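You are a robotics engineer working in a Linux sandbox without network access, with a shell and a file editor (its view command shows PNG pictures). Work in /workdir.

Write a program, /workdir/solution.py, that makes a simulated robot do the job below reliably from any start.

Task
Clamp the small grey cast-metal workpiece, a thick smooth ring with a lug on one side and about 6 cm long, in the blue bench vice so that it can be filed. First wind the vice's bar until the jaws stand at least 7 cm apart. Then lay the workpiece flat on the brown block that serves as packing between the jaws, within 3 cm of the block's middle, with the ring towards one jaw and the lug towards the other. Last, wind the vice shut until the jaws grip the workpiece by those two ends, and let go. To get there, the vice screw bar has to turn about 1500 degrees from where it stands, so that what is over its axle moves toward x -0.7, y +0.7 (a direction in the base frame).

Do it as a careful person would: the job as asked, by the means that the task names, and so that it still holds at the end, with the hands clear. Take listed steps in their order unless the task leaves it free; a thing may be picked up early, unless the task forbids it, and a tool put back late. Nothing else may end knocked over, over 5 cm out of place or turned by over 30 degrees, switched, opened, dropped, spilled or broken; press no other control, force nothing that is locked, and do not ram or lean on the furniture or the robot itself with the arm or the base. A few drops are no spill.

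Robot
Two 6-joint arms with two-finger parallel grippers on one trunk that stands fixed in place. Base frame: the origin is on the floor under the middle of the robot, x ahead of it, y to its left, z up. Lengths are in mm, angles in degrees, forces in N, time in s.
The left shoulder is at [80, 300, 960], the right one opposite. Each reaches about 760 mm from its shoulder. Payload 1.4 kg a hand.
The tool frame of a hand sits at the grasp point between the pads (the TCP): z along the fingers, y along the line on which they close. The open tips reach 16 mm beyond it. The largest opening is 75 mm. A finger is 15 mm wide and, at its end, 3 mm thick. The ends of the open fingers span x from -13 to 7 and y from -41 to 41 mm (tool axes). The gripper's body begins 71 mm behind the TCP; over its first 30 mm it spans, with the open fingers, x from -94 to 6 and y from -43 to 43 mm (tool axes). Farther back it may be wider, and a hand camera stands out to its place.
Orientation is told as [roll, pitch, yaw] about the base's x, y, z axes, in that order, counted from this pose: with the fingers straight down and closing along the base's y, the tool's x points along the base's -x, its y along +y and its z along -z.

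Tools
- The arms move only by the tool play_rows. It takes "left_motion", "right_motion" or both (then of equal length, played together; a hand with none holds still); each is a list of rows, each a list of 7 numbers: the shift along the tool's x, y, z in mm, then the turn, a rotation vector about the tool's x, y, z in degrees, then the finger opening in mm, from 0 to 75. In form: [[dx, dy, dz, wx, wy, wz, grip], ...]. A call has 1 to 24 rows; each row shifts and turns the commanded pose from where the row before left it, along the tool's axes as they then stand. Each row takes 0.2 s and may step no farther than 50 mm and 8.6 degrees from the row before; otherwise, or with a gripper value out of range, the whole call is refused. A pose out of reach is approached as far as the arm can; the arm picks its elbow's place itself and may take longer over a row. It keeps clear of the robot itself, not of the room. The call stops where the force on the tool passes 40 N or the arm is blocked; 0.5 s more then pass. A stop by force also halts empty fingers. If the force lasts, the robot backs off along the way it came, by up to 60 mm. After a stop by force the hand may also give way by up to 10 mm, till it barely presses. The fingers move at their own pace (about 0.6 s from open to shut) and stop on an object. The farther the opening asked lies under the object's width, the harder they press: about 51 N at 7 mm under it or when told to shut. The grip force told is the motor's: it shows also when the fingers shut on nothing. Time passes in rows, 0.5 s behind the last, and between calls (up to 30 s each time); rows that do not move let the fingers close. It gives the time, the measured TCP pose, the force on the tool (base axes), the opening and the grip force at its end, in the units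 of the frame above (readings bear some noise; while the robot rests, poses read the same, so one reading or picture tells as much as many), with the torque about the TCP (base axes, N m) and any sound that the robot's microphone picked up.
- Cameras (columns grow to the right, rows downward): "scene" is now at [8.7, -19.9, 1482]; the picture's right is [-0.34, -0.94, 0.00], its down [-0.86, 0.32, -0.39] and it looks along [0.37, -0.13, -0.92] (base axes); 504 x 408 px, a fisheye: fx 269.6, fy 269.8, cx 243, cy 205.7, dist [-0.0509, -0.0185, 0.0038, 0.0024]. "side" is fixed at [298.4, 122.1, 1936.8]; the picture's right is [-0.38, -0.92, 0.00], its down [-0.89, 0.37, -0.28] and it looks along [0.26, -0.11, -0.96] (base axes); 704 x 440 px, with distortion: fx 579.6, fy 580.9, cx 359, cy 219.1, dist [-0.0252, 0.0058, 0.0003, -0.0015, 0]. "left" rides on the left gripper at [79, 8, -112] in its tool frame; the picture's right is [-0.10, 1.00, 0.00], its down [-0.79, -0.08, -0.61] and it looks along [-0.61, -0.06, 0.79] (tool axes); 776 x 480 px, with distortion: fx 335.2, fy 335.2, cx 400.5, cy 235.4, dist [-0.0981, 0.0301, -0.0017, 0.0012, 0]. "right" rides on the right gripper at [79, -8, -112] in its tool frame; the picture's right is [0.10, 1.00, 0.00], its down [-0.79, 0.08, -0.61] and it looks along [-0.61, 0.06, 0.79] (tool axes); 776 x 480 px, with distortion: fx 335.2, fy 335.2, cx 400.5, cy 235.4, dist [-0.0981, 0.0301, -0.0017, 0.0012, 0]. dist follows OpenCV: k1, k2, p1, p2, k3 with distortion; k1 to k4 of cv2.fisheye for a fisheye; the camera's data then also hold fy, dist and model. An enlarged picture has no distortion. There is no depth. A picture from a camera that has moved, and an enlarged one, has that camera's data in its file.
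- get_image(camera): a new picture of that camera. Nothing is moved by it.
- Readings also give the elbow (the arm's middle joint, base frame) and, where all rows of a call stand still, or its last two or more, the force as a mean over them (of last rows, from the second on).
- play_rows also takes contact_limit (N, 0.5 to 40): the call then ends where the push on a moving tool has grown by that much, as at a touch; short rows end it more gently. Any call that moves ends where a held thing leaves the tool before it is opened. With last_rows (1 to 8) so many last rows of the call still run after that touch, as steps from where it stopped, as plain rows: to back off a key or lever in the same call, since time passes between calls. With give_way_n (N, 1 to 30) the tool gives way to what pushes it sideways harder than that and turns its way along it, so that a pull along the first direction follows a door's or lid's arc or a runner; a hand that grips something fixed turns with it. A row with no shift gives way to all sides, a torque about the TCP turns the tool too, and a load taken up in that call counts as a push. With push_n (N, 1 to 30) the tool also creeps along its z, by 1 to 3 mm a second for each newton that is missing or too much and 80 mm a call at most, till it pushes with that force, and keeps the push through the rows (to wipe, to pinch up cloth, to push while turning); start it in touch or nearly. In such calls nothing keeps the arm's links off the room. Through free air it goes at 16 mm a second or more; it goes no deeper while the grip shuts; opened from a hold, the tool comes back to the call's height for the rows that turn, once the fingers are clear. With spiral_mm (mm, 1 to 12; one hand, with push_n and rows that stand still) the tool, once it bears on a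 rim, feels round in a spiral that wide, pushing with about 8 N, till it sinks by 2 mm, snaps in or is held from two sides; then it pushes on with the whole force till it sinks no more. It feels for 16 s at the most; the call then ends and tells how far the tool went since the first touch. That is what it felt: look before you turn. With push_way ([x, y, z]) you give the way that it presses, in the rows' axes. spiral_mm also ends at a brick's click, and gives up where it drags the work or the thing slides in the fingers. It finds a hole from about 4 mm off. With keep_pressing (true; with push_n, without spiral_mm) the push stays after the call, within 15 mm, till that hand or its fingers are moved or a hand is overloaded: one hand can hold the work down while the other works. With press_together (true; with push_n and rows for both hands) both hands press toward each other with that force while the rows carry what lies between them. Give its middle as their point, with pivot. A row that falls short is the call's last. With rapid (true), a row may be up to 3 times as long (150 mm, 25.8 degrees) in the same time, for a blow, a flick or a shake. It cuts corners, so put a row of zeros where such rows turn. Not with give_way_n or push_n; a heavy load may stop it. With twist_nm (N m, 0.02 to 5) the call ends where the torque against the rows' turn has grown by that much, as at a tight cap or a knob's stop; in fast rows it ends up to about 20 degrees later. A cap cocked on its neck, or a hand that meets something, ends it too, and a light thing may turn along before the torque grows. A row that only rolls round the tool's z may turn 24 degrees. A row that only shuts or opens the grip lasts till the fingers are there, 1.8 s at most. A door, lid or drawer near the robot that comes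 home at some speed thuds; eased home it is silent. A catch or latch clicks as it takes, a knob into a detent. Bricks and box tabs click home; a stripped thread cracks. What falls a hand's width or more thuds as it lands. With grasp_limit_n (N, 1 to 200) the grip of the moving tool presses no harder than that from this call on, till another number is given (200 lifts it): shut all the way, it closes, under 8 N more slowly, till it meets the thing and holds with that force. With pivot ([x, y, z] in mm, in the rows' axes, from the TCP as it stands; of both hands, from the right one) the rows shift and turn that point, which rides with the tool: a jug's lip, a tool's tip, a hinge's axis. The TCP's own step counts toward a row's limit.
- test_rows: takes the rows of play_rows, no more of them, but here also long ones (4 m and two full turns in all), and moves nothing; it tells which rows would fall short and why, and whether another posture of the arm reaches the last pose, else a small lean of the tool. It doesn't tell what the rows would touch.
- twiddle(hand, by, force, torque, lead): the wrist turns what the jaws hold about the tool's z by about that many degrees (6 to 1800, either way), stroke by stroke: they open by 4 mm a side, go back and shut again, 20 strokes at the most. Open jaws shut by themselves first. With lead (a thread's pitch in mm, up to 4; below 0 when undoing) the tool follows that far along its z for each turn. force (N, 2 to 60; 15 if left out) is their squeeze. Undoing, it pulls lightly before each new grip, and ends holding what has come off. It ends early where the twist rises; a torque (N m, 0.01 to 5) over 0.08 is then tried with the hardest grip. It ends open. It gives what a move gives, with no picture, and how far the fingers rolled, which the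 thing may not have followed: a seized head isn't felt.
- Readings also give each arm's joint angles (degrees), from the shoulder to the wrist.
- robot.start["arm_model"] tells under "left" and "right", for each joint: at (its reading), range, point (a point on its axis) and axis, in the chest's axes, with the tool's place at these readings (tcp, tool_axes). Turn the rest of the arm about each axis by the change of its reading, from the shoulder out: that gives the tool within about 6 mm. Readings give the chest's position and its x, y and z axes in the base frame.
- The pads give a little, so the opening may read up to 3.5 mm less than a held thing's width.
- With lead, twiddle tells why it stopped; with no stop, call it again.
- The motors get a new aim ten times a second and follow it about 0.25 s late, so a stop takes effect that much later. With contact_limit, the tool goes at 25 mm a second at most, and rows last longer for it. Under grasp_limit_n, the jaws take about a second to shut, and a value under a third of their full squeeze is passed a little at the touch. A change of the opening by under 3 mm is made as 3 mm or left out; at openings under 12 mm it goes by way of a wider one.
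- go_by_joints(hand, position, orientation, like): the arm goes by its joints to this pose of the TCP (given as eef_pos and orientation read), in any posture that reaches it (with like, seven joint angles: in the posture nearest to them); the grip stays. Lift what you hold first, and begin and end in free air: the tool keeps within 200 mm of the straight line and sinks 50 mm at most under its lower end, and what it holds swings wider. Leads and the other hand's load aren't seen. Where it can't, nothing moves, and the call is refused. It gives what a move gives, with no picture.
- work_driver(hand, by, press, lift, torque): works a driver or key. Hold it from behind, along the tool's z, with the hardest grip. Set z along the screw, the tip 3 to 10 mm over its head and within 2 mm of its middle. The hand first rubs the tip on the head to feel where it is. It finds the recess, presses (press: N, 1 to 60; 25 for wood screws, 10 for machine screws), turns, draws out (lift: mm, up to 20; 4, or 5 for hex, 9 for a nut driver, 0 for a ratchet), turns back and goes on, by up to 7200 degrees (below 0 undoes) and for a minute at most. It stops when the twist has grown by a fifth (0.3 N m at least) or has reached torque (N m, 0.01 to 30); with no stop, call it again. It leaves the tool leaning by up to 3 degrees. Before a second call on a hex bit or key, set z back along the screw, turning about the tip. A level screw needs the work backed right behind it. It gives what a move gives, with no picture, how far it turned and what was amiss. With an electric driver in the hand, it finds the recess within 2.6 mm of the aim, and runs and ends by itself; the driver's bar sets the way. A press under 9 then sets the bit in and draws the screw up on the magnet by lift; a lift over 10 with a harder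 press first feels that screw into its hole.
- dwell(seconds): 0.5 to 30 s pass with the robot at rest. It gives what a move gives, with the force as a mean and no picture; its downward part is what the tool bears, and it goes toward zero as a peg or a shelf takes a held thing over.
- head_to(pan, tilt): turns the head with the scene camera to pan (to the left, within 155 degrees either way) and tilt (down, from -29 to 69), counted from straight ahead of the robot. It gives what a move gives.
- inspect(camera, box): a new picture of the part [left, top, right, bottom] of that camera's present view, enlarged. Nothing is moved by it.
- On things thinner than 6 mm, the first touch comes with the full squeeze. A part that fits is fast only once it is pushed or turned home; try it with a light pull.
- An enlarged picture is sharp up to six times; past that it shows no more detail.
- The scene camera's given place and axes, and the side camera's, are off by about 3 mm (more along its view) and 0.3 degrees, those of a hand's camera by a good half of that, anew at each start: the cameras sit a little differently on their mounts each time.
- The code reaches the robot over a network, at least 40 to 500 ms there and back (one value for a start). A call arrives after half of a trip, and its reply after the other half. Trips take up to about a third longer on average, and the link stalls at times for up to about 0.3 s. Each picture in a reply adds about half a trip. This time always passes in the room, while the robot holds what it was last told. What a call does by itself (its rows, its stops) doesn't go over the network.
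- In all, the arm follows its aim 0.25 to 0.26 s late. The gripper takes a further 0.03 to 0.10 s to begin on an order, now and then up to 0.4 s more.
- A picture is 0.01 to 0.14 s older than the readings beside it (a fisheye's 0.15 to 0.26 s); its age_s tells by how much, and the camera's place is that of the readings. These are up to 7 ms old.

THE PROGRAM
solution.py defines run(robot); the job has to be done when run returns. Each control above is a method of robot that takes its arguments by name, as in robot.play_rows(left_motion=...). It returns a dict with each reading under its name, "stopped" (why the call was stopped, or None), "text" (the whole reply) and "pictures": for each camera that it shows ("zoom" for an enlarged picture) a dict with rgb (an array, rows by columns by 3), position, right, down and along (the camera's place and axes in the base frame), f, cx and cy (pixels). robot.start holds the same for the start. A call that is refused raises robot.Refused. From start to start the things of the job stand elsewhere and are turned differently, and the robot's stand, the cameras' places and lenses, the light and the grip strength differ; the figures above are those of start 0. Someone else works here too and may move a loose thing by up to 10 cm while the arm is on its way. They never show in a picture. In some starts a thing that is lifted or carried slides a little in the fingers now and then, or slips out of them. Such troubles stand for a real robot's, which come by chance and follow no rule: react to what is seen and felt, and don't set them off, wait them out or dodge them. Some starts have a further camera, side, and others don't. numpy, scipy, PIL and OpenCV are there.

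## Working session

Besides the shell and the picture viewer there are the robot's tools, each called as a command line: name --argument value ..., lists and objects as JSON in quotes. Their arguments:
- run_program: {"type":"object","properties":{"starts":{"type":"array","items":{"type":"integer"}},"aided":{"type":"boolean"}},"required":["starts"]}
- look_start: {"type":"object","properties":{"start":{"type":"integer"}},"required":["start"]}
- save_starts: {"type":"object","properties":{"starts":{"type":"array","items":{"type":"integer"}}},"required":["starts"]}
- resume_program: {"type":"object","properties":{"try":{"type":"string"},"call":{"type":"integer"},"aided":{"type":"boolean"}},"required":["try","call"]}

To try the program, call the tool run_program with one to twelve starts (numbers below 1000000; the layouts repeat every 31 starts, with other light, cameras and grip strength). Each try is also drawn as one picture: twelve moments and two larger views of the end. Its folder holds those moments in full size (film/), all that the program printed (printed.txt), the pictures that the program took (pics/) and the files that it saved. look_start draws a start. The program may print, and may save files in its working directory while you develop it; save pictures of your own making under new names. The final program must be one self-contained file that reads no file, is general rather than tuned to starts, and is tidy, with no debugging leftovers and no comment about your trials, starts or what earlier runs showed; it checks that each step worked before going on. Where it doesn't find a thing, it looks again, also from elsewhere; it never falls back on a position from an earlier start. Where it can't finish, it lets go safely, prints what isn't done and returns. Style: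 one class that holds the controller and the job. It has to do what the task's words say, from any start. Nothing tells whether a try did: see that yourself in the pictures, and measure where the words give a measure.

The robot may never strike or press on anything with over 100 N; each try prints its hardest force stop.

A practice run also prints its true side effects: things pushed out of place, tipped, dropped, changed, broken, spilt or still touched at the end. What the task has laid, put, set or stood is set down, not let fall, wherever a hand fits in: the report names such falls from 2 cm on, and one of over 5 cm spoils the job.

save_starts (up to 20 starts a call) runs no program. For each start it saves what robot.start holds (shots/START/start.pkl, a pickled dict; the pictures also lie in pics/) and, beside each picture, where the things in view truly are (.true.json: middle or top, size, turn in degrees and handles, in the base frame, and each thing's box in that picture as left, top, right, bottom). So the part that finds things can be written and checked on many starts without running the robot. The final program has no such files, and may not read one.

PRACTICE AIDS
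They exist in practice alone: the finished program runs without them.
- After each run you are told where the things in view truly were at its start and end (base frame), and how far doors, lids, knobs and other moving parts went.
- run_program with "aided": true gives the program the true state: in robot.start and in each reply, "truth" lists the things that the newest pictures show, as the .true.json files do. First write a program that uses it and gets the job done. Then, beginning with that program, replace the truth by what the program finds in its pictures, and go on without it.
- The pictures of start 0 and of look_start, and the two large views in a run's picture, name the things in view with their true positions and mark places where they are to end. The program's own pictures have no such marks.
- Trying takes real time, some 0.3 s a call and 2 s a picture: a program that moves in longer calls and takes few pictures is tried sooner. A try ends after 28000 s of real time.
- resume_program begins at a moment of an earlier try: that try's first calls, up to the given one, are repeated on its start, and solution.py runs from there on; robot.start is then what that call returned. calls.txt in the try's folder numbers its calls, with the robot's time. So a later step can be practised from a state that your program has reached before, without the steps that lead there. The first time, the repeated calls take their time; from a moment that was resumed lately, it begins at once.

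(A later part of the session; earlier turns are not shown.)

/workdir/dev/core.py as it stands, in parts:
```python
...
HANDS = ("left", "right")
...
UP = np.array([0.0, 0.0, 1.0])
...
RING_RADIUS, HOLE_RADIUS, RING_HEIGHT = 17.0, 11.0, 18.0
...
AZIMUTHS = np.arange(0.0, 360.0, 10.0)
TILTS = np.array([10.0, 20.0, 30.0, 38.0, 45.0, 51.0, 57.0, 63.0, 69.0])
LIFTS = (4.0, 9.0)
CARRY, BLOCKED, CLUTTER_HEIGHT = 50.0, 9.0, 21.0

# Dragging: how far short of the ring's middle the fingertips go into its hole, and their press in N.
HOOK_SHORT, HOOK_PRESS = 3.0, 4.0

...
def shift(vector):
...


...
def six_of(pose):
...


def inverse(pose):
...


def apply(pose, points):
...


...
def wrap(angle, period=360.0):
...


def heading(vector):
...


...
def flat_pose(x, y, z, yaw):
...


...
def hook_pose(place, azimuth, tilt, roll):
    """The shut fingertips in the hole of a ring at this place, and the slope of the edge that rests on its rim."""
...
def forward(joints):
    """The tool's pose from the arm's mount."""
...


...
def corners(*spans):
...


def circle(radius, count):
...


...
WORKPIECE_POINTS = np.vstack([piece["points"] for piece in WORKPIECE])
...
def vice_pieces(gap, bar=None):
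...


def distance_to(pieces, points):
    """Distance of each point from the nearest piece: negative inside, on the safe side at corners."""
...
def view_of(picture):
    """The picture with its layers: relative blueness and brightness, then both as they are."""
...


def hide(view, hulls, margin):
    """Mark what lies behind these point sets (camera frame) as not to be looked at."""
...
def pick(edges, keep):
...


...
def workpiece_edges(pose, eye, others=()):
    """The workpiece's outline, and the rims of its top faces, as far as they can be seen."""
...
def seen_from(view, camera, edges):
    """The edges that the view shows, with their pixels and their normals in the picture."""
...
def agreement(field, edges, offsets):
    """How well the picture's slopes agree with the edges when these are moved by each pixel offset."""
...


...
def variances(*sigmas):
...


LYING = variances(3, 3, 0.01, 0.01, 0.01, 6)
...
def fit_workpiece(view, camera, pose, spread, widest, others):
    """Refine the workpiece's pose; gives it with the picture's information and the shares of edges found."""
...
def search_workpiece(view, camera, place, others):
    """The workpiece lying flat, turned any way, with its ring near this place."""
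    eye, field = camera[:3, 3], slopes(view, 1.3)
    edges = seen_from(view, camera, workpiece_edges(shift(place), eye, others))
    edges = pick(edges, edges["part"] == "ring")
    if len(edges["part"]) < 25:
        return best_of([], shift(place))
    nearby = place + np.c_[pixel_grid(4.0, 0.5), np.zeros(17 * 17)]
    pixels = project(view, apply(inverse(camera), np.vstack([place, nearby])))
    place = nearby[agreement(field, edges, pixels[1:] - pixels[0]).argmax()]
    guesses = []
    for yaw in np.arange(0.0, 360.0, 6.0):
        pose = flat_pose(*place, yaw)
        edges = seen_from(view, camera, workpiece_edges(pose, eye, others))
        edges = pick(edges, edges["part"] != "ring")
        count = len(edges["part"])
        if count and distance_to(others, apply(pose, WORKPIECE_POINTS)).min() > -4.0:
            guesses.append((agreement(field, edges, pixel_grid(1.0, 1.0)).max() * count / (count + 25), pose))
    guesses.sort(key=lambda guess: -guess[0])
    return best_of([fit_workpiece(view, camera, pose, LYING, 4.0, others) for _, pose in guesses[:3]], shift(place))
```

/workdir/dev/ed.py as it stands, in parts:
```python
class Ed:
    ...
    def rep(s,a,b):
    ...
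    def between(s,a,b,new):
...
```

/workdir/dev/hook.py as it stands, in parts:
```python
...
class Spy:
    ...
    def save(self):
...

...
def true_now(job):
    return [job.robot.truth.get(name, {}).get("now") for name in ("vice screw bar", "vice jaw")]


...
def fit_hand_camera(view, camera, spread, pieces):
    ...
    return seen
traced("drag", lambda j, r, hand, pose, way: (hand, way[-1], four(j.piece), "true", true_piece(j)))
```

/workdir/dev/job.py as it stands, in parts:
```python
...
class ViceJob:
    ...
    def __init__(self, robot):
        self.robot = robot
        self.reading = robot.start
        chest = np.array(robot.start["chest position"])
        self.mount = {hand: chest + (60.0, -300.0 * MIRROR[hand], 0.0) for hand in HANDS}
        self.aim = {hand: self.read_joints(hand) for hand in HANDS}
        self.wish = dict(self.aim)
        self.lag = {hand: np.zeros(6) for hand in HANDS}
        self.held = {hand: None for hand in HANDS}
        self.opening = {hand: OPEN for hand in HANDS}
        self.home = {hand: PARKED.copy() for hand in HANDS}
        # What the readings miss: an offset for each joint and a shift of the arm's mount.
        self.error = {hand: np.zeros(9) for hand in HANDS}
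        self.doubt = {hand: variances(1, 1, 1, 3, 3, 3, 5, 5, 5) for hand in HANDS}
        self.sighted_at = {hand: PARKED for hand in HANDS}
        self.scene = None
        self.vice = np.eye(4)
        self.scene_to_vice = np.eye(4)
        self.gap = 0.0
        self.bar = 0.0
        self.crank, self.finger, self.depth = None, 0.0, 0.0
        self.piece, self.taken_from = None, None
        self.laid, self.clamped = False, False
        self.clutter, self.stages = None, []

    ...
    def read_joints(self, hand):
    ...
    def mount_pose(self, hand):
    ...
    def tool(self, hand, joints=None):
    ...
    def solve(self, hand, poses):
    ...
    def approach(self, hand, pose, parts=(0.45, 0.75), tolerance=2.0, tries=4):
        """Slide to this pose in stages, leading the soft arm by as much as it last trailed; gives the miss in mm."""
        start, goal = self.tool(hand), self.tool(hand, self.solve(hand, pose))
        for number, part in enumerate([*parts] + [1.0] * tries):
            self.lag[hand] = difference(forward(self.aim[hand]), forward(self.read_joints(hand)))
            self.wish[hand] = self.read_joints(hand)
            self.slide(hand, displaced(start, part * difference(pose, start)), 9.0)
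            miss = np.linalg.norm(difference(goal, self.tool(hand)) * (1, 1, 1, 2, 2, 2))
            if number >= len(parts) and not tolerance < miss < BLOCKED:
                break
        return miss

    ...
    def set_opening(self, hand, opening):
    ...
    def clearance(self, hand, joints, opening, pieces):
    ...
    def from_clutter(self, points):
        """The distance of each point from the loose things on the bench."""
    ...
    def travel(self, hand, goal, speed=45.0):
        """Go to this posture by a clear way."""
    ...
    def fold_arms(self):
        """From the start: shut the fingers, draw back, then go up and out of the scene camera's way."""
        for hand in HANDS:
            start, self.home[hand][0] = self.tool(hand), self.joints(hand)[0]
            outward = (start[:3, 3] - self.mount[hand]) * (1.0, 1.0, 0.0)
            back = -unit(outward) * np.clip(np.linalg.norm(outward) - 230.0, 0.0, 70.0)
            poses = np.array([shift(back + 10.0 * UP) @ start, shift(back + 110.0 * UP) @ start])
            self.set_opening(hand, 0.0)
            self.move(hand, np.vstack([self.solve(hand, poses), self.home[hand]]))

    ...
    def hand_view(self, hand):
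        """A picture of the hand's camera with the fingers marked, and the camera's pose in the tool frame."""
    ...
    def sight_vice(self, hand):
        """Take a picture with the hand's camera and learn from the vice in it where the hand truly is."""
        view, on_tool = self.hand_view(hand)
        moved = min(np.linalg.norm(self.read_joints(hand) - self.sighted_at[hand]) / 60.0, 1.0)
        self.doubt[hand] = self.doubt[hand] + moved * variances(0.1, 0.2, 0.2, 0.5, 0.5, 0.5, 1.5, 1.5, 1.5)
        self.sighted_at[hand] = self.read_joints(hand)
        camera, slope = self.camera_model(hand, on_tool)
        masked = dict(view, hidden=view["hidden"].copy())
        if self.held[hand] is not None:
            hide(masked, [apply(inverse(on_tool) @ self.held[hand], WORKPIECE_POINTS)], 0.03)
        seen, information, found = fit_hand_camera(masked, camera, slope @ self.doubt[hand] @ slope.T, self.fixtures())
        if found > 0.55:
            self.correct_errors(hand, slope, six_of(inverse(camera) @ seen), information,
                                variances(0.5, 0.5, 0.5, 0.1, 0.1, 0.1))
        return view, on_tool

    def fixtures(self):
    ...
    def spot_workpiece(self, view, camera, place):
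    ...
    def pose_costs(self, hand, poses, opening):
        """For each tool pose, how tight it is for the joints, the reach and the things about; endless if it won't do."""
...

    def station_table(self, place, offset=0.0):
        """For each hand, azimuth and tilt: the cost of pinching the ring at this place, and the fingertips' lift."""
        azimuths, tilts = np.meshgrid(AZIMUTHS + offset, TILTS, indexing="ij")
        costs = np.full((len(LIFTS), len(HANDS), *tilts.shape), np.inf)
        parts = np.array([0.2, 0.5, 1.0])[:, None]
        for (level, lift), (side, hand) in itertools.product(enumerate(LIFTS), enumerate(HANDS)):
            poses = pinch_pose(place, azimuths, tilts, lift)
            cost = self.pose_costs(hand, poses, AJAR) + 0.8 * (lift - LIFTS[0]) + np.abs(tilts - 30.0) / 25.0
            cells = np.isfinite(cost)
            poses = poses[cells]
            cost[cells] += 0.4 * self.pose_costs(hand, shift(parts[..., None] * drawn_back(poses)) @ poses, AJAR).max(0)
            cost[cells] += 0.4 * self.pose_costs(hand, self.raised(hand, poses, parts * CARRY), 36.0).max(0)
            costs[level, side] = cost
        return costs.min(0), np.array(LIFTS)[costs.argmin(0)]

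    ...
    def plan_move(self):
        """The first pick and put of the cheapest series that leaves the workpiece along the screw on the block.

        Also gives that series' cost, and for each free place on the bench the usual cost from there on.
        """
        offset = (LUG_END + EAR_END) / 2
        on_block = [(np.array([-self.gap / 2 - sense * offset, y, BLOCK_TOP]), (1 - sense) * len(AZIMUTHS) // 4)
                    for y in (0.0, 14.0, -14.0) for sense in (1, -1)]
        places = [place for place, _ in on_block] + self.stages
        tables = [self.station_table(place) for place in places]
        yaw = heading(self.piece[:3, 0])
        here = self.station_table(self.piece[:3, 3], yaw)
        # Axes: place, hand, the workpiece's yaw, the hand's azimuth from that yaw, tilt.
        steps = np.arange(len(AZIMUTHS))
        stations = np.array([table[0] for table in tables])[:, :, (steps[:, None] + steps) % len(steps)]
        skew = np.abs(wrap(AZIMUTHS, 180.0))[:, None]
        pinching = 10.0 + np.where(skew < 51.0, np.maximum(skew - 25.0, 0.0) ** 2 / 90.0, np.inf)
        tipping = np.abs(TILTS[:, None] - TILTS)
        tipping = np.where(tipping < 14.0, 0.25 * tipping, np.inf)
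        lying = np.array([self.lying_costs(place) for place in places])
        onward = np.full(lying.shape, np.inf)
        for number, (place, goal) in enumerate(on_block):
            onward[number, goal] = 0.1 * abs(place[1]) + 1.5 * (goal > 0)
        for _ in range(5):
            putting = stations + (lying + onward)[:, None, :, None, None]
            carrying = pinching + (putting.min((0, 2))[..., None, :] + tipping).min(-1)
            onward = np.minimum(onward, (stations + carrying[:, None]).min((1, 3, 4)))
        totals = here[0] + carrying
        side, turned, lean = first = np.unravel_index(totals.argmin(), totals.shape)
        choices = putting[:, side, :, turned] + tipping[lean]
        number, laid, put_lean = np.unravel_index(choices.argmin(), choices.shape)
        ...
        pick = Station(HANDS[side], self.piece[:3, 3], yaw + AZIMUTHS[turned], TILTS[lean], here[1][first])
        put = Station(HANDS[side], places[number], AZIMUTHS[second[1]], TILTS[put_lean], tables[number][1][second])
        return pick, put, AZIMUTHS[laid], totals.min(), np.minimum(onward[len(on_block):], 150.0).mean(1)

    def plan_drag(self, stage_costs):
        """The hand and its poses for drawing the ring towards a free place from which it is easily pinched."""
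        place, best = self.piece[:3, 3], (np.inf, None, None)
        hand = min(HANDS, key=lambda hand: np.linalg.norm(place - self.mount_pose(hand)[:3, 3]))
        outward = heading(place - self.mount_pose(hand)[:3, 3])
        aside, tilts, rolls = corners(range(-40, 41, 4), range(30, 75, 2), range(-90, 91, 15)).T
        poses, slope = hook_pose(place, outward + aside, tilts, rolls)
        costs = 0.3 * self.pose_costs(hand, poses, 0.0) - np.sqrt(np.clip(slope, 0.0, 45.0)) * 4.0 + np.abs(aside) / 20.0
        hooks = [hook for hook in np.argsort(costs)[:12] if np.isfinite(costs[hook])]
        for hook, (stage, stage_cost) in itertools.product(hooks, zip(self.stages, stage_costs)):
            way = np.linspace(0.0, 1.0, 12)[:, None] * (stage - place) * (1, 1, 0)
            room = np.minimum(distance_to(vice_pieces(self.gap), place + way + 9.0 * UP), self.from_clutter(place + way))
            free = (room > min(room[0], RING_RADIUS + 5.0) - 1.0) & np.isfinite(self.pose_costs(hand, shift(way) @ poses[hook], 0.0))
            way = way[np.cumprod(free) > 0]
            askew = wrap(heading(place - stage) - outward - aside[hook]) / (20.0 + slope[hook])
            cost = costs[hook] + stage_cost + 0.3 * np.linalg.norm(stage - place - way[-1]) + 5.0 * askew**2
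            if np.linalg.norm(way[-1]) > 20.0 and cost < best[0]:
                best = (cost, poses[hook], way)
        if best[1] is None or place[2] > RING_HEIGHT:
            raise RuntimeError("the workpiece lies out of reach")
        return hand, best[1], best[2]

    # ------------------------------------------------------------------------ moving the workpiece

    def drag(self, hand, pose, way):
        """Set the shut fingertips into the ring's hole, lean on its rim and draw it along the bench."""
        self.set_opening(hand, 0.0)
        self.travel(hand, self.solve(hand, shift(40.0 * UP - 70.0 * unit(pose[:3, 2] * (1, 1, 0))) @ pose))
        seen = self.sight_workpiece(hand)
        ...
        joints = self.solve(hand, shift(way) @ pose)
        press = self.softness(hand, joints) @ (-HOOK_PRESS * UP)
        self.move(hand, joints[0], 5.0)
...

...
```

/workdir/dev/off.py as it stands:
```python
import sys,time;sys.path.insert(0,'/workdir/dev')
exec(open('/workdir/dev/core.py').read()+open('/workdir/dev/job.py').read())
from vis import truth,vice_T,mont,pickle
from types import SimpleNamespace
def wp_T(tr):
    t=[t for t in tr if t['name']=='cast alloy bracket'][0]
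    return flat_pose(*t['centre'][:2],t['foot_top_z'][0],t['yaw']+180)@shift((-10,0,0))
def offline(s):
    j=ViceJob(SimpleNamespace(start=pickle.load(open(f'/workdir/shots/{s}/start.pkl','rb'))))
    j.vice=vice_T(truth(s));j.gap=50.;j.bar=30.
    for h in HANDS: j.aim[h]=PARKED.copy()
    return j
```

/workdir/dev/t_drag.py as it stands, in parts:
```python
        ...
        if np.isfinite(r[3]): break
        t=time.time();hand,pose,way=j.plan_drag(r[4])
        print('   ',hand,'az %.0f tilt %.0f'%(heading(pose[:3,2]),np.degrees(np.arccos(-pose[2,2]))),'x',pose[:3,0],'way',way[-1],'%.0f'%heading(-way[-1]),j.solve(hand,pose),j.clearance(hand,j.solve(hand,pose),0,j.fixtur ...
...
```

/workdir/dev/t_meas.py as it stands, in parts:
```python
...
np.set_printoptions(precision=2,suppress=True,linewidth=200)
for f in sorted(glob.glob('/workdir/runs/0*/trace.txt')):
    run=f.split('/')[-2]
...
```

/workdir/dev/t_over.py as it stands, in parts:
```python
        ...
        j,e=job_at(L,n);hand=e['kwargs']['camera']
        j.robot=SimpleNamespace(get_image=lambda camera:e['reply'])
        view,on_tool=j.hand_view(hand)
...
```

```bash
cd /workdir/dev && export OMP_NUM_THREADS=1; sed -n 3,16p ../runs/018_start17/trace.txt | cut -c1-170; for s in 4 5 21 23; do sed -n 3,6p ../runs/018_start$s/trace.txt | cut -c1-150; grep -c measure_vice ../runs/018_start$s/trace.txt; done; python3 t_over.py ../runs/018_start17 14 16
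```

```text
   hand fit: found 0.77 cam miss [ 19.4  12.8 -25.6  -2.2   3.2   4.3] tcp miss [-23.3  20.3  24.6] sigma [2.4 2.5 1.7 0.5 0.5 0.4]
#14 t=23 sight_vice: right, [ 0.2, -1.9, 1.9, -5.3, -0.4, 2.6, -22. , -4.7, 3.2]
   hand fit: found 0.75 cam miss [-2.5  2.1 -3.   0.1 -0.1  0.1] tcp miss [-3.9  0.7 -2. ] sigma [1.4 1.5 1.  0.3 0.3 0.3]
#16 t=26 sight_vice: right, [ -0. , -1.3, 2. , -6.1, -0.7, 2.6, -23.8, -5. , 5. ]
#18 t=29 approach: [-0.2, -0.2, 0.6, -0.3, 0.1, 0.1], push, [-1.4, 0. , 0.1], true, [189.7, 127.2, 0. , 128. , 18. , 0. ]
#20 t=32 push_bar: by 73 ff 0.00 felt 0.00 finger 193 bar 210 gap 50.1 R 56 x 0.7, [3000.1, 50.0], [ 1.3, -0.1, -0.6]
#21 t=34 push_bar: by 40 ff 0.00 felt 0.12 finger 214 bar 231 gap 50.5 R 60 x -1.0, [3019.4, 50.3], [ 4.4, -3.2, -1.2]
#22 t=35 push_bar: by 40 ff 0.06 felt 0.17 finger 230 bar 247 gap 50.7 R 62 x -1.1, [3032.4, 50.5], [ 1.1, -2.9, 1.2]
#23 t=38 push_bar: by 100 ff 0.11 felt 0.25 finger 309 bar 326 gap 52.0 R 50 x -3.6, [3113.5, 51.9], [-2.3, 2.3, 4.4]
#24 t=40 push_bar: by 100 ff 0.18 felt 0.20 finger 407 bar 424 gap 53.7 R 54 x -2.4, [3213.6, 53.6], [-1.1, 5.5, 0.1]
#25 t=42 push_bar: by 100 ff 0.19 felt 0.12 finger 509 bar 526 gap 55.4 R 62 x -0.1, [3312.6, 55.2], [ 0.7, -0.7, -2.7]
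#26 t=45 push_bar: by 100 ff 0.16 felt 0.15 finger 603 bar 620 gap 56.9 R 64 x -1.7, [3402.9, 56.7], [ 2.8, -2.9, 1.1]
#27 t=47 push_bar: by 100 ff 0.15 felt 0.19 finger 690 bar 707 gap 58.4 R 52 x -3.4, [3497.4, 58.3], [0.4, 2.3, 3.3]
#28 t=49 push_bar: by 100 ff 0.17 felt 0.19 finger 786 bar 803 gap 60.0 R 64 x -0.7, [3588.6, 59.8], [ 2.8, 3. , -1.9]
   hand fit: found 0.68 cam miss [ 2.4  2.6 -3.2 -1.9 -0.9  3. ] tcp miss [-8.9  1.6 -1.9] sigma [1.6 2.8 1.2 0.7 0.4 0.2]
#13 t=18 sight_vice: left, [-0.6, 0. , 0.7, -1.9, 1. , 3.6, -3.8, 3.7, -2.2]
   hand fit: found 0.81 cam miss [ 6.2  1.8 -3.1  0.5 -1.7 -0.4] tcp miss [-1.8  1.5  3.2] sigma [1.4 2.6 1.  0.6 0.3 0.4]
#15 t=20 sight_vice: left, [-0.6, -0.1, 1.1, -1. , 0.5, 3.5, -3.5, 2. , 3.2]
3
   hand fit: found 0.91 cam miss [ 0.  -1.3 -0.7 -0.1 -0.6 -0.5] tcp miss [ 0.3  1.4 -0.6] sigma [1.6 2.1 1.3 0.5 0.4 0.3]
#13 t=20 sight_vice: left, [ 0.1, -0.1, -0. , 0.9, 0.2, -0.5, 0.2, 0.4, 1.1]
   hand fit: found 0.89 cam miss [ 4.5 -1.8 -2.1 -0.3 -1.3 -0.1] tcp miss [-0.3  2.5  2. ] sigma [1.7 2.3 1.  0.5 0.3 0.4]
#15 t=22 sight_vice: left, [ 0.2, -0.1, 0.3, 1.4, 0.3, -0.3, 0.8, 0.3, 4.5]
3
   hand fit: found 0.78 cam miss [ -1.6  12.1 -12.9  -1.4   2.6   0.6] tcp miss [-20.    3.3   7.1] sigma [1.7 4.1 1.7 1.  0.4 0.4]
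#13 t=20 sight_vice: left, [-1.6, -0.5, 0.8, -3.3, -0.8, 0.8, -8.8, 6. , -1.1]
   hand fit: found 0.83 cam miss [-1.   7.8  1.1  1.9 -0.3 -0.1] tcp miss [-1.4 -4.2 -2. ] sigma [1.7 2.2 0.9 0.5 0.3 0.4]
#16 t=28 sight_vice: left, [-1.9, -0.1, 0.5, -2.9, -2.5, 0.7, -9.3, 2. , -1.2]
3
   hand fit: found 0.88 cam miss [ 7.7  0.4  6.3 -1.6 -2.2  2.2] tcp miss [-1.3 -5.2 -1. ] sigma [1.1 2.5 1.2 0.6 0.3 0.3]
#13 t=17 sight_vice: left, [-0.3, 0.1, -0.2, 0.4, 1.4, 2.9, 1.3, -1.7, 0.5]
   hand fit: found 0.91 cam miss [ 1.   5.4 -1.5  1.4 -0.3 -0.3] tcp miss [-1.6 -1.3  0.8] sigma [1.7 2.4 1.1 0.5 0.4 0.4]
#15 t=19 sight_vice: left, [-0.4, 0.4, -0. , 0.3, 0.5, 2.8, 0.9, -3.8, 3.1]
3
```

View /workdir/v/over.png

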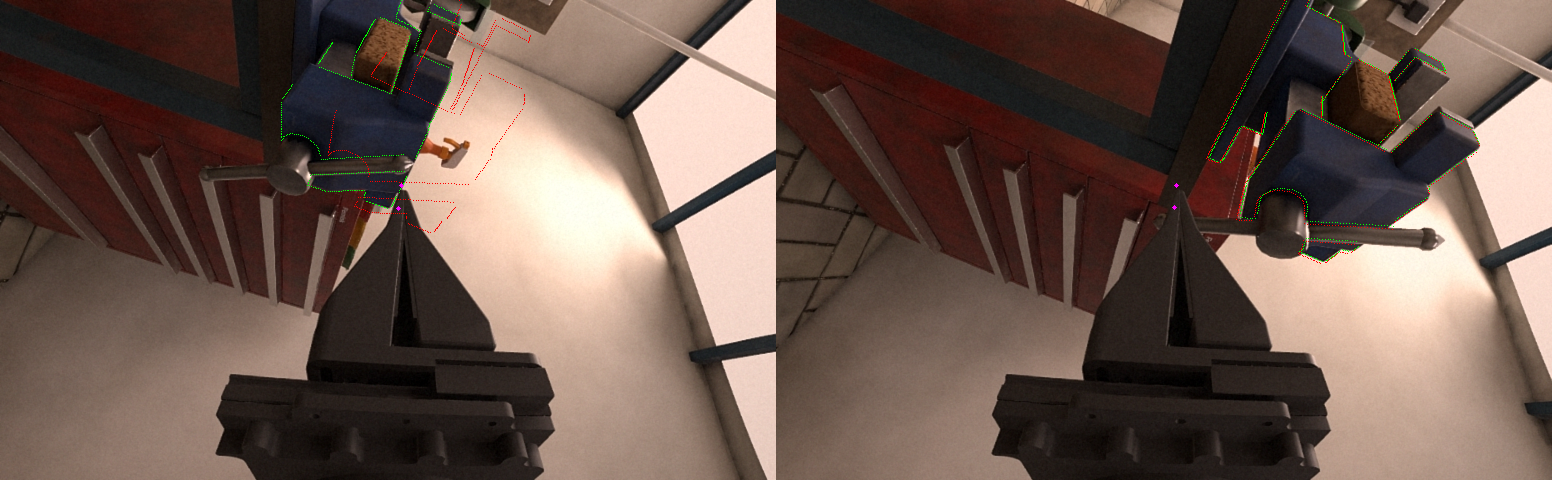

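```bash
cd /workdir/dev && cat > mk_sight.py <<'EOF'
from t_over import *
import glob,os
out=pickle.load(open('sight.pkl','rb')) if os.path.exists('sight.pkl') else {}
for f in sorted(glob.glob('/workdir/runs/0*/trace.txt')):
    run=f.split('/')[-2]
    if int(run[:3])<16 or run in out: continue
    L=pickle.load(open(f.replace('trace.txt','log.pkl'),'rb'));rows=[];bar=None
    for k,e in enumerate(L[:-1]):
        for t in e['reply'].get('truth') or []:
            if t['name']=='vice screw bar': bar=t
        if e['name']!='get_image' or e['kwargs']['camera']=='scene': continue
        if len(rows)>11: break
        j=offline(0);vars(j).update(e['state']);hand=e['kwargs']['camera'];j.robot=SimpleNamespace(get_image=lambda camera:e['reply'])
        view,on_tool=j.hand_view(hand);j.error=L[k+1]['state']['error']
        if j.held[hand] is not None: hide(view,[apply(inverse(on_tool)@j.held[hand],WORKPIECE_POINTS)],0.03)
        j.gap=bar['now']/60+2
        cam,I,found=fit_hand_camera(view,j.tool(hand)@on_tool,variances(3,3,3,1,1,1),j.fixtures())
        a=-np.array(bar['axis']);tv=flat_pose(*(np.array(bar['pivot'])+(60+bar['now']/60)*a)[:2],868,heading(a))
        if found>0.68: rows.append(dict(hand=hand,q=j.read_joints(hand),on_tool=on_tool,cam=cam,I=I,tv=tv,vice=j.vice,mount=j.mount[hand],n=e['n']))
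    out[run]=rows
pickle.dump(out,open('sight.pkl','wb'))
EOF
cat > t_err.py <<'EOF'
from off import *
from scipy.optimize import least_squares
np.set_printoptions(precision=1,suppress=True,linewidth=220)
D=pickle.load(open('sight.pkl','rb'));E=[]
for run,rows in D.items():
  for hand in HANDS:
    R=[r for r in rows if r['hand']==hand]
    if len(R)<4: continue
    W=[np.linalg.cholesky(np.linalg.inv(np.linalg.inv(r['I']+1e-4*np.eye(6))+variances(1,1,1,.3,.3,.3))).T for r in R]
    def miss(x): return [six_of(inverse(inverse(r['tv'])@shift(r['mount']+x[6:9])@forward(r['q']+x[:6])@r['on_tool'])@r['cam']) for r in R]
    f=lambda x:np.concatenate([w@m for w,m in zip(W,miss(x))]+[x/np.array([5]*6+[2]*3)])
    x=least_squares(f,np.zeros(9),loss='soft_l1').x;E.append(x)
    print(run,hand,len(R),x,'rms',np.sqrt(np.mean(np.square(miss(x)),0)),'vice err',(R[0]['vice']-R[0]['tv'])[:3,3])
print(np.mean(E,0),np.std(E,0))
EOF
export OMP_NUM_THREADS=1; time python3 mk_sight.py; python3 t_err.py
```

```text
016_start0 right 8 [ 0.   0.2 -0.1  0.   0.3 -0.1 -0.4  0.5  1.7] rms [4.5 2.5 1.4 0.8 1.5 0.8] vice err [ 4.5 -2.1  4.1]
016_start10 right 10 [-0.9  0.5 -0.8  2.1 -1.1 -1.   0.3 -0.3 -1.2] rms [3.  4.9 2.9 0.7 0.4 0.4] vice err [-1.2  5.  -0.9]
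016_start11 left 8 [ 0.3 -0.7  1.8 -2.   1.3  1.4 -2.6  1.5 -0.4] rms [3.7 3.2 1.8 0.9 1.4 0.4] vice err [-7.2 -6.8  8.5]
016_start12 right 10 [ 0.  -0.2 -0.  -0.3 -0.6 -5.6 -1.3  1.6 -0.3] rms [0.9 0.6 0.7 0.2 0.3 0.2] vice err [-7.8  6.2  1.6]
016_start3 left 8 [ 0.2 -1.3  1.9 -2.2  1.9  2.6 -4.9  2.7 -0.6] rms [2.4 1.9 0.9 0.6 1.1 0.3] vice err [-3.6  4.6 -6.3]
016_start7 right 8 [-0.4  0.1  1.2 -2.8 -1.9 -1.  -0.1  1.2  4.7] rms [3.1 6.5 3.  1.4 0.9 0.7] vice err [-4.4  0.9 -5.5]
016_start8 left 10 [-0.1  0.9 -1.5  0.5  1.5 -1.6 -1.6  6.9  0.7] rms [2.6 3.4 2.1 1.  0.8 0.5] vice err [10.3  0.6 -4. ]
016_start9 left 4 [-0.7  1.1 -0.8  0.6 -2.8 -2.4  1.5  0.5 -0.4] rms [1.8 2.9 0.9 0.7 0.2 0.6] vice err [-7.   4.5 -3.2]
016_start9 right 8 [-0.4 -0.3  0.4  0.1 -1.5 -0.6  0.2 -0.1 -0. ] rms [0.7 0.4 0.4 0.1 0.1 0.1] vice err [-6.8  4.5 -3.2]
017_start17 right 11 [ -0.2   0.5   3.  -12.2  -0.8   5.    0.3   0.2   0.1] rms [7.2 4.5 7.8 1.1 1.5 2. ] vice err [-7.1 -3.1  1.1]
018_start17 left 10 [-0.3  1.2 -1.   2.1 -1.7  0.3  1.6  2.7  0.2] rms [1.9 1.1 2.2 0.2 0.4 0.2] vice err [-6.9 -2.9  1.1]
018_start21 left 9 [ -1.1   0.2  -0.8  -2.3  -2.5   0.6 -12.8   1.3   1.2] rms [3.2 2.9 2.7 0.8 0.4 0.2] vice err [-3.  -0.2 -3.5]
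018_start23 left 9 [ 0.5  1.3 -1.3  0.4  0.6  2.7 -0.4 -1.8  2.4] rms [1.2 2.1 0.7 0.6 0.4 0.3] vice err [-5.3 -4.1  1.8]
018_start4 left 8 [-0.2 -0.2  0.2  0.2 -0.2  2.8 -0.6 -0.3  0. ] rms [1.9 3.2 1.5 0.7 0.6 0.4] vice err [-9.1 -2.6  1.4]
018_start5 left 11 [ 0.3  0.5  0.1  0.5 -0.3 -0.5  0.4 -1.1  2.6] rms [2.1 2.  0.8 0.5 0.6 0.4] vice err [-2.3 -2.4  2.6]
[-0.2  0.3  0.1 -1.  -0.5  0.2 -1.4  1.1  0.7] [0.4 0.7 1.3 3.3 1.4 2.5 3.4 2.  1.5]
real	0m11.531s
user	0m11.204s
sys	0m0.440s
```

```bash
cd /workdir/dev && python3 - <<'EOF'
from ed import Ed
e=Ed('core.py')
e.rep("WORKPIECE_POINTS)).min() > -4.0","WORKPIECE_POINTS)).min() > -3.0")
e.rep("TILTS = np.array([10.0, 20.0, 30.0, 38.0, 45.0, 51.0, 57.0, 63.0, 69.0])\nLIFTS = (4.0, 9.0)",
      "TILTS = np.array([10.0, 20.0, 30.0, 38.0, 45.0, 50.0, 55.0, 59.0, 63.0, 66.0, 69.0])\nLIFTS, HIGH_LIFT = (4.0, 9.0), 14.0")
e.rep('''# Dragging: how far short of the ring's middle the fingertips go into its hole, and their press in N.
HOOK_SHORT, HOOK_PRESS = 3.0, 4.0''','''# Dragging: how far short of the ring's middle the fingertips go into its hole.
HOOK_SHORT = 3.0''')
e.save()
e=Ed('job.py')
e.rep("variances(1, 1, 1, 3, 3, 3, 5, 5, 5)","variances(0.6, 0.9, 1.8, 3.5, 2, 3, 5, 5, 4.5)")
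e.rep("variances(0.1, 0.2, 0.2, 0.5, 0.5, 0.5, 1.5, 1.5, 1.5)","variances(0.15, 0.3, 0.5, 1.2, 0.8, 0.6, 1.5, 1.5, 1.5)")
e.rep("if number >= len(parts) and not tolerance < miss < BLOCKED:","if number >= len(parts) and miss < tolerance or number > len(parts) and miss > BLOCKED:")
e.rep("def station_table(self, place, offset=0.0):","def station_table(self, place, offset=0.0, lifts=LIFTS):")
e.rep("np.full((len(LIFTS), len(HANDS)","np.full((len(lifts), len(HANDS)")
e.rep("itertools.product(enumerate(LIFTS), enumerate(HANDS))","itertools.product(enumerate(lifts), enumerate(HANDS))")
e.rep("+ 0.8 * (lift - LIFTS[0]) + np.abs","+ (lift / 4.5) ** 2.5 + np.abs")
e.rep("np.array(LIFTS)[costs.argmin(0)]","np.array(lifts)[costs.argmin(0)]")
e.rep("and for each free place on the bench the usual cost from there on.","and the cost onward from each free place on the bench at the present yaw.")
e.rep('''        tables = [self.station_table(place) for place in places]
''','''        picks = [self.station_table(place) for place in places]
        puts = [self.station_table(place, lifts=(*LIFTS, HIGH_LIFT)) for place, _ in on_block] + picks[len(on_block):]
''')
e.rep('''        stations = np.array([table[0] for table in tables])[:, :, (steps[:, None] + steps) % len(steps)]
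''','''        taking, leaving = (np.array([table[0] for table in tables])[:, :, (steps[:, None] + steps) % len(steps)]
                           for tables in (picks, puts))
''')
e.rep("putting = stations + (lying","putting = leaving + (lying")
e.rep("(stations + carrying[:, None])","(taking + carrying[:, None])")
e.rep("tables[number][1][second])","puts[number][1][second])")
e.rep('''        return pick, put, AZIMUTHS[laid], totals.min(), np.minimum(onward[len(on_block):], 150.0).mean(1)''',
'''        alike = np.minimum(lying + onward, HOPELESS)[len(on_block):, np.abs(wrap(AZIMUTHS - yaw)) < 20.0]
        return pick, put, AZIMUTHS[laid], totals.min(), alike.mean(1)''')
e.between('''    def plan_drag(''','''        self.set_opening(hand, 0.0)
        self.travel(hand, self.solve(hand, shift(40.0''','''    def plan_drag(self, stage_costs):
        """Hand, hooking pose, its slope and the way for drawing the ring to a place from which it is easily pinched."""
        place, best = self.piece[:3, 3], (np.inf,)
        hand = min(HANDS, key=lambda hand: np.linalg.norm(place - self.mount_pose(hand)[:3, 3]))
        outward = heading(place - self.mount_pose(hand)[:3, 3])
        aside, tilts, rolls = corners(range(-40, 41, 4), range(30, 75, 2), range(-90, 91, 15)).T
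        poses, slopes = hook_pose(place, outward + aside, tilts, rolls)
        costs = 0.3 * self.pose_costs(hand, poses, 0.0) - 4.0 * np.sqrt(np.clip(slopes, 0.0, 45.0)) + np.abs(aside) / 20.0
        hooks = [hook for hook in np.argsort(costs)[:30] if np.isfinite(costs[hook])]
        for hook, (stage, onward) in itertools.product(hooks, zip(self.stages, stage_costs)):
            way = np.linspace(0.0, 1.0, 12)[:, None] * (stage - place) * (1, 1, 0)
            room = np.minimum(distance_to(vice_pieces(self.gap), place + way + 9.0 * UP), self.from_clutter(place + way))
            passing = self.clearance(hand, self.solve(hand, shift(way) @ poses[hook]), 0.0, [])
            free = (room > min(room[0], RING_RADIUS + 8.0) - 1.0) & (passing > min(passing[0], 11.0) - 1.0)
            way = way[np.cumprod(free & np.isfinite(self.pose_costs(hand, shift(way) @ poses[hook], 0.0))) > 0]
            askew = wrap(heading(place - stage) - outward - aside[hook]) / (20.0 + slopes[hook])
            cost = costs[hook] + onward + 0.5 * np.linalg.norm(stage - place - way[-1]) + 5.0 * askew**2
            if onward < HOPELESS and np.linalg.norm(way[-1]) > 20.0 and cost < best[0]:
                best = (cost, hand, poses[hook], slopes[hook], way)
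        if np.isinf(best[0]) or place[2] > RING_HEIGHT:
            raise RuntimeError("the workpiece or its place on the block is out of reach")
        return best[1:]

    # ------------------------------------------------------------------------ moving the workpiece

    def drag(self, hand, pose, slope, way):
        """Set the shut fingertips into the ring's hole, lean on its rim and draw it along the bench."""
''')
e.rep("(-HOOK_PRESS * UP)","UP * np.interp(slope, (5.0, 30.0), (-4.0, -1.5))")
e.save()
e=Ed('core.py')
e.rep("CARRY, BLOCKED, CLUTTER_HEIGHT = 50.0, 9.0, 21.0\n","CARRY, BLOCKED, CLUTTER_HEIGHT = 50.0, 9.0, 21.0\nHOPELESS = 200.0  # a plan's cost that counts as no plan\n").save()
EOF
sed -i 's/traced("drag", lambda j, r, hand, pose, way: (hand, way/traced("drag", lambda j, r, hand, pose, slope, way: (hand, round(slope), way/' hook.py
sed -i 's/hand,pose,way=j.plan_drag/hand,pose,slope,way=j.plan_drag/' t_drag.py
export OMP_NUM_THREADS=1; time python3 t_drag.py;  python3 mk_set.py; python3 t_set.py
```

```text
4 [215.7 163.4   0. ] cost inf
    left az -23 tilt 72 x [ 0.3  0.9 -0.2] way [-157.7   32.6    0. ] -12 [-17.6  83.3  22.9   1.9   5.5  76.8] 5.217245578765869 0.8s
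4 [ 58. 196.   0.] cost 27.375956939519128
5 [175.7 208.8   0. ] cost inf
    left az 12 tilt 72 x [ 0.1 -1.  -0.2] way [-25.   -9.6   0. ] 21 [-14.4  83.2  22.6   4.2 -25.1 -83.7] 5.217245578765869 0.7s
5 [150.7 199.2   0. ] cost inf
    left az -1 tilt 64 x [-0.2 -0.9 -0.4] way [-102.7   -5.2    0. ] 3 [-12.1  78.5  23.   14.9 -10.  -64.9] 16.016144329171905 1.1s
5 [ 48. 194.   0.] cost 52.19317754214383
17 [192.6 127.2   0. ] cost inf
    left az -40 tilt 46 x [-0.6 -0.8 -0. ] way [-90.6  82.8   0. ] -42 [ -5.1  69.   32.7  32.7  -7.  -96.8] 18.23817253112793 1.2s
17 [102. 210.   0.] cost 56.22726701582585
21 [171.9 218.8   0. ] cost inf
    left az -13 tilt 52 x [-0.6  0.1 -0.8] way [-109.9  -26.8    0. ] 14 [-17.8  67.6  31.7  28.7  -3.8  -3. ] 7.405032899452202 1.3s
21 [ 62. 192.   0.] cost 46.8451334802094
23 [ 98.9 102.8   0. ] cost inf
    left az -31 tilt 50 x [-0.6  0.3 -0.8] way [-52.9  91.2   0. ] -60 [-16.5  63.7  38.   29.2  10.9   9.3] 16.195388793945312 1.3s
23 [ 46. 194.   0.] cost 23.641701250348103
95 29
017_start17 250 [-35.1  11.9  92.  171. ] [ 3.2 -0.1  0.  -2.9] 0.93 0.9
018_start23 83 [-45.7  -2.2  92.    1. ] [  -0.4   -0.2   -0.  -178.3] 0.95 0.75
95 median [ 1.8  0.   0.  -0.1] mad [1.9 0.5 0.  0.6] bad 1
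real	0m17.636s
user	0m17.274s
sys	0m0.355s
```

```bash
cd /workdir/dev && cat > t_one.py <<'EOF'
from off import *
S=pickle.load(open('set.pkl','rb'));o=[o for o in S if (o['run'],o['n'])==(sys.argv[1],int(sys.argv[2]))][0]
j=offline(1);j.gap=o['gap'];j.bar=o['bar'];t=o['true'];view=view_of(o['pic']);tiles=[]
place=np.array([-j.gap/2,0,92.]) if t[2]>50 else np.array([*t[:2],0.])+(20,-15,0)
for seen in (j.spot_workpiece(view,o['cam'],place),fit_workpiece(view,o['cam'],flat_pose(t[0]+1,*t[1:4]),LYING,4.0,j.fixtures())):
    ed=seen_from(view,o['cam'],workpiece_edges(seen.pose,o['cam'][:3,3],j.fixtures()))
    o2=pick(ed,ed['part']!='ring');n=len(o2['part'])
    print(seen.ring,seen.lug,n,agreement(slopes(view,1.3),o2,np.zeros((1,2))),distance_to(j.fixtures(),apply(seen.pose,WORKPIECE_POINTS)).min())
    im=cv2.resize(o['pic']['rgb'],None,fx=4,fy=4,interpolation=cv2.INTER_CUBIC)
    for p,l in zip(ed['pixel'],ed['layer']): cv2.circle(im,tuple((p*4+1.5).astype(int).tolist()),1,(255,0,0) if l else (0,255,0),-1)
    c=(ed['pixel'].mean(0)*4).astype(int);tiles.append(im[c[1]-300:c[1]+300,c[0]-300:c[0]+300])
cv2.imwrite('/workdir/v/one.png',np.hstack(tiles)[...,::-1])
EOF
export OMP_NUM_THREADS=1; python3 t_one.py 018_start23 83
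```

```text
0.9482758620689655 0.75 24 [0.49937488] -3.165123
0.9310344827586207 0.64 50 [0.4902256] 0.59996796
```

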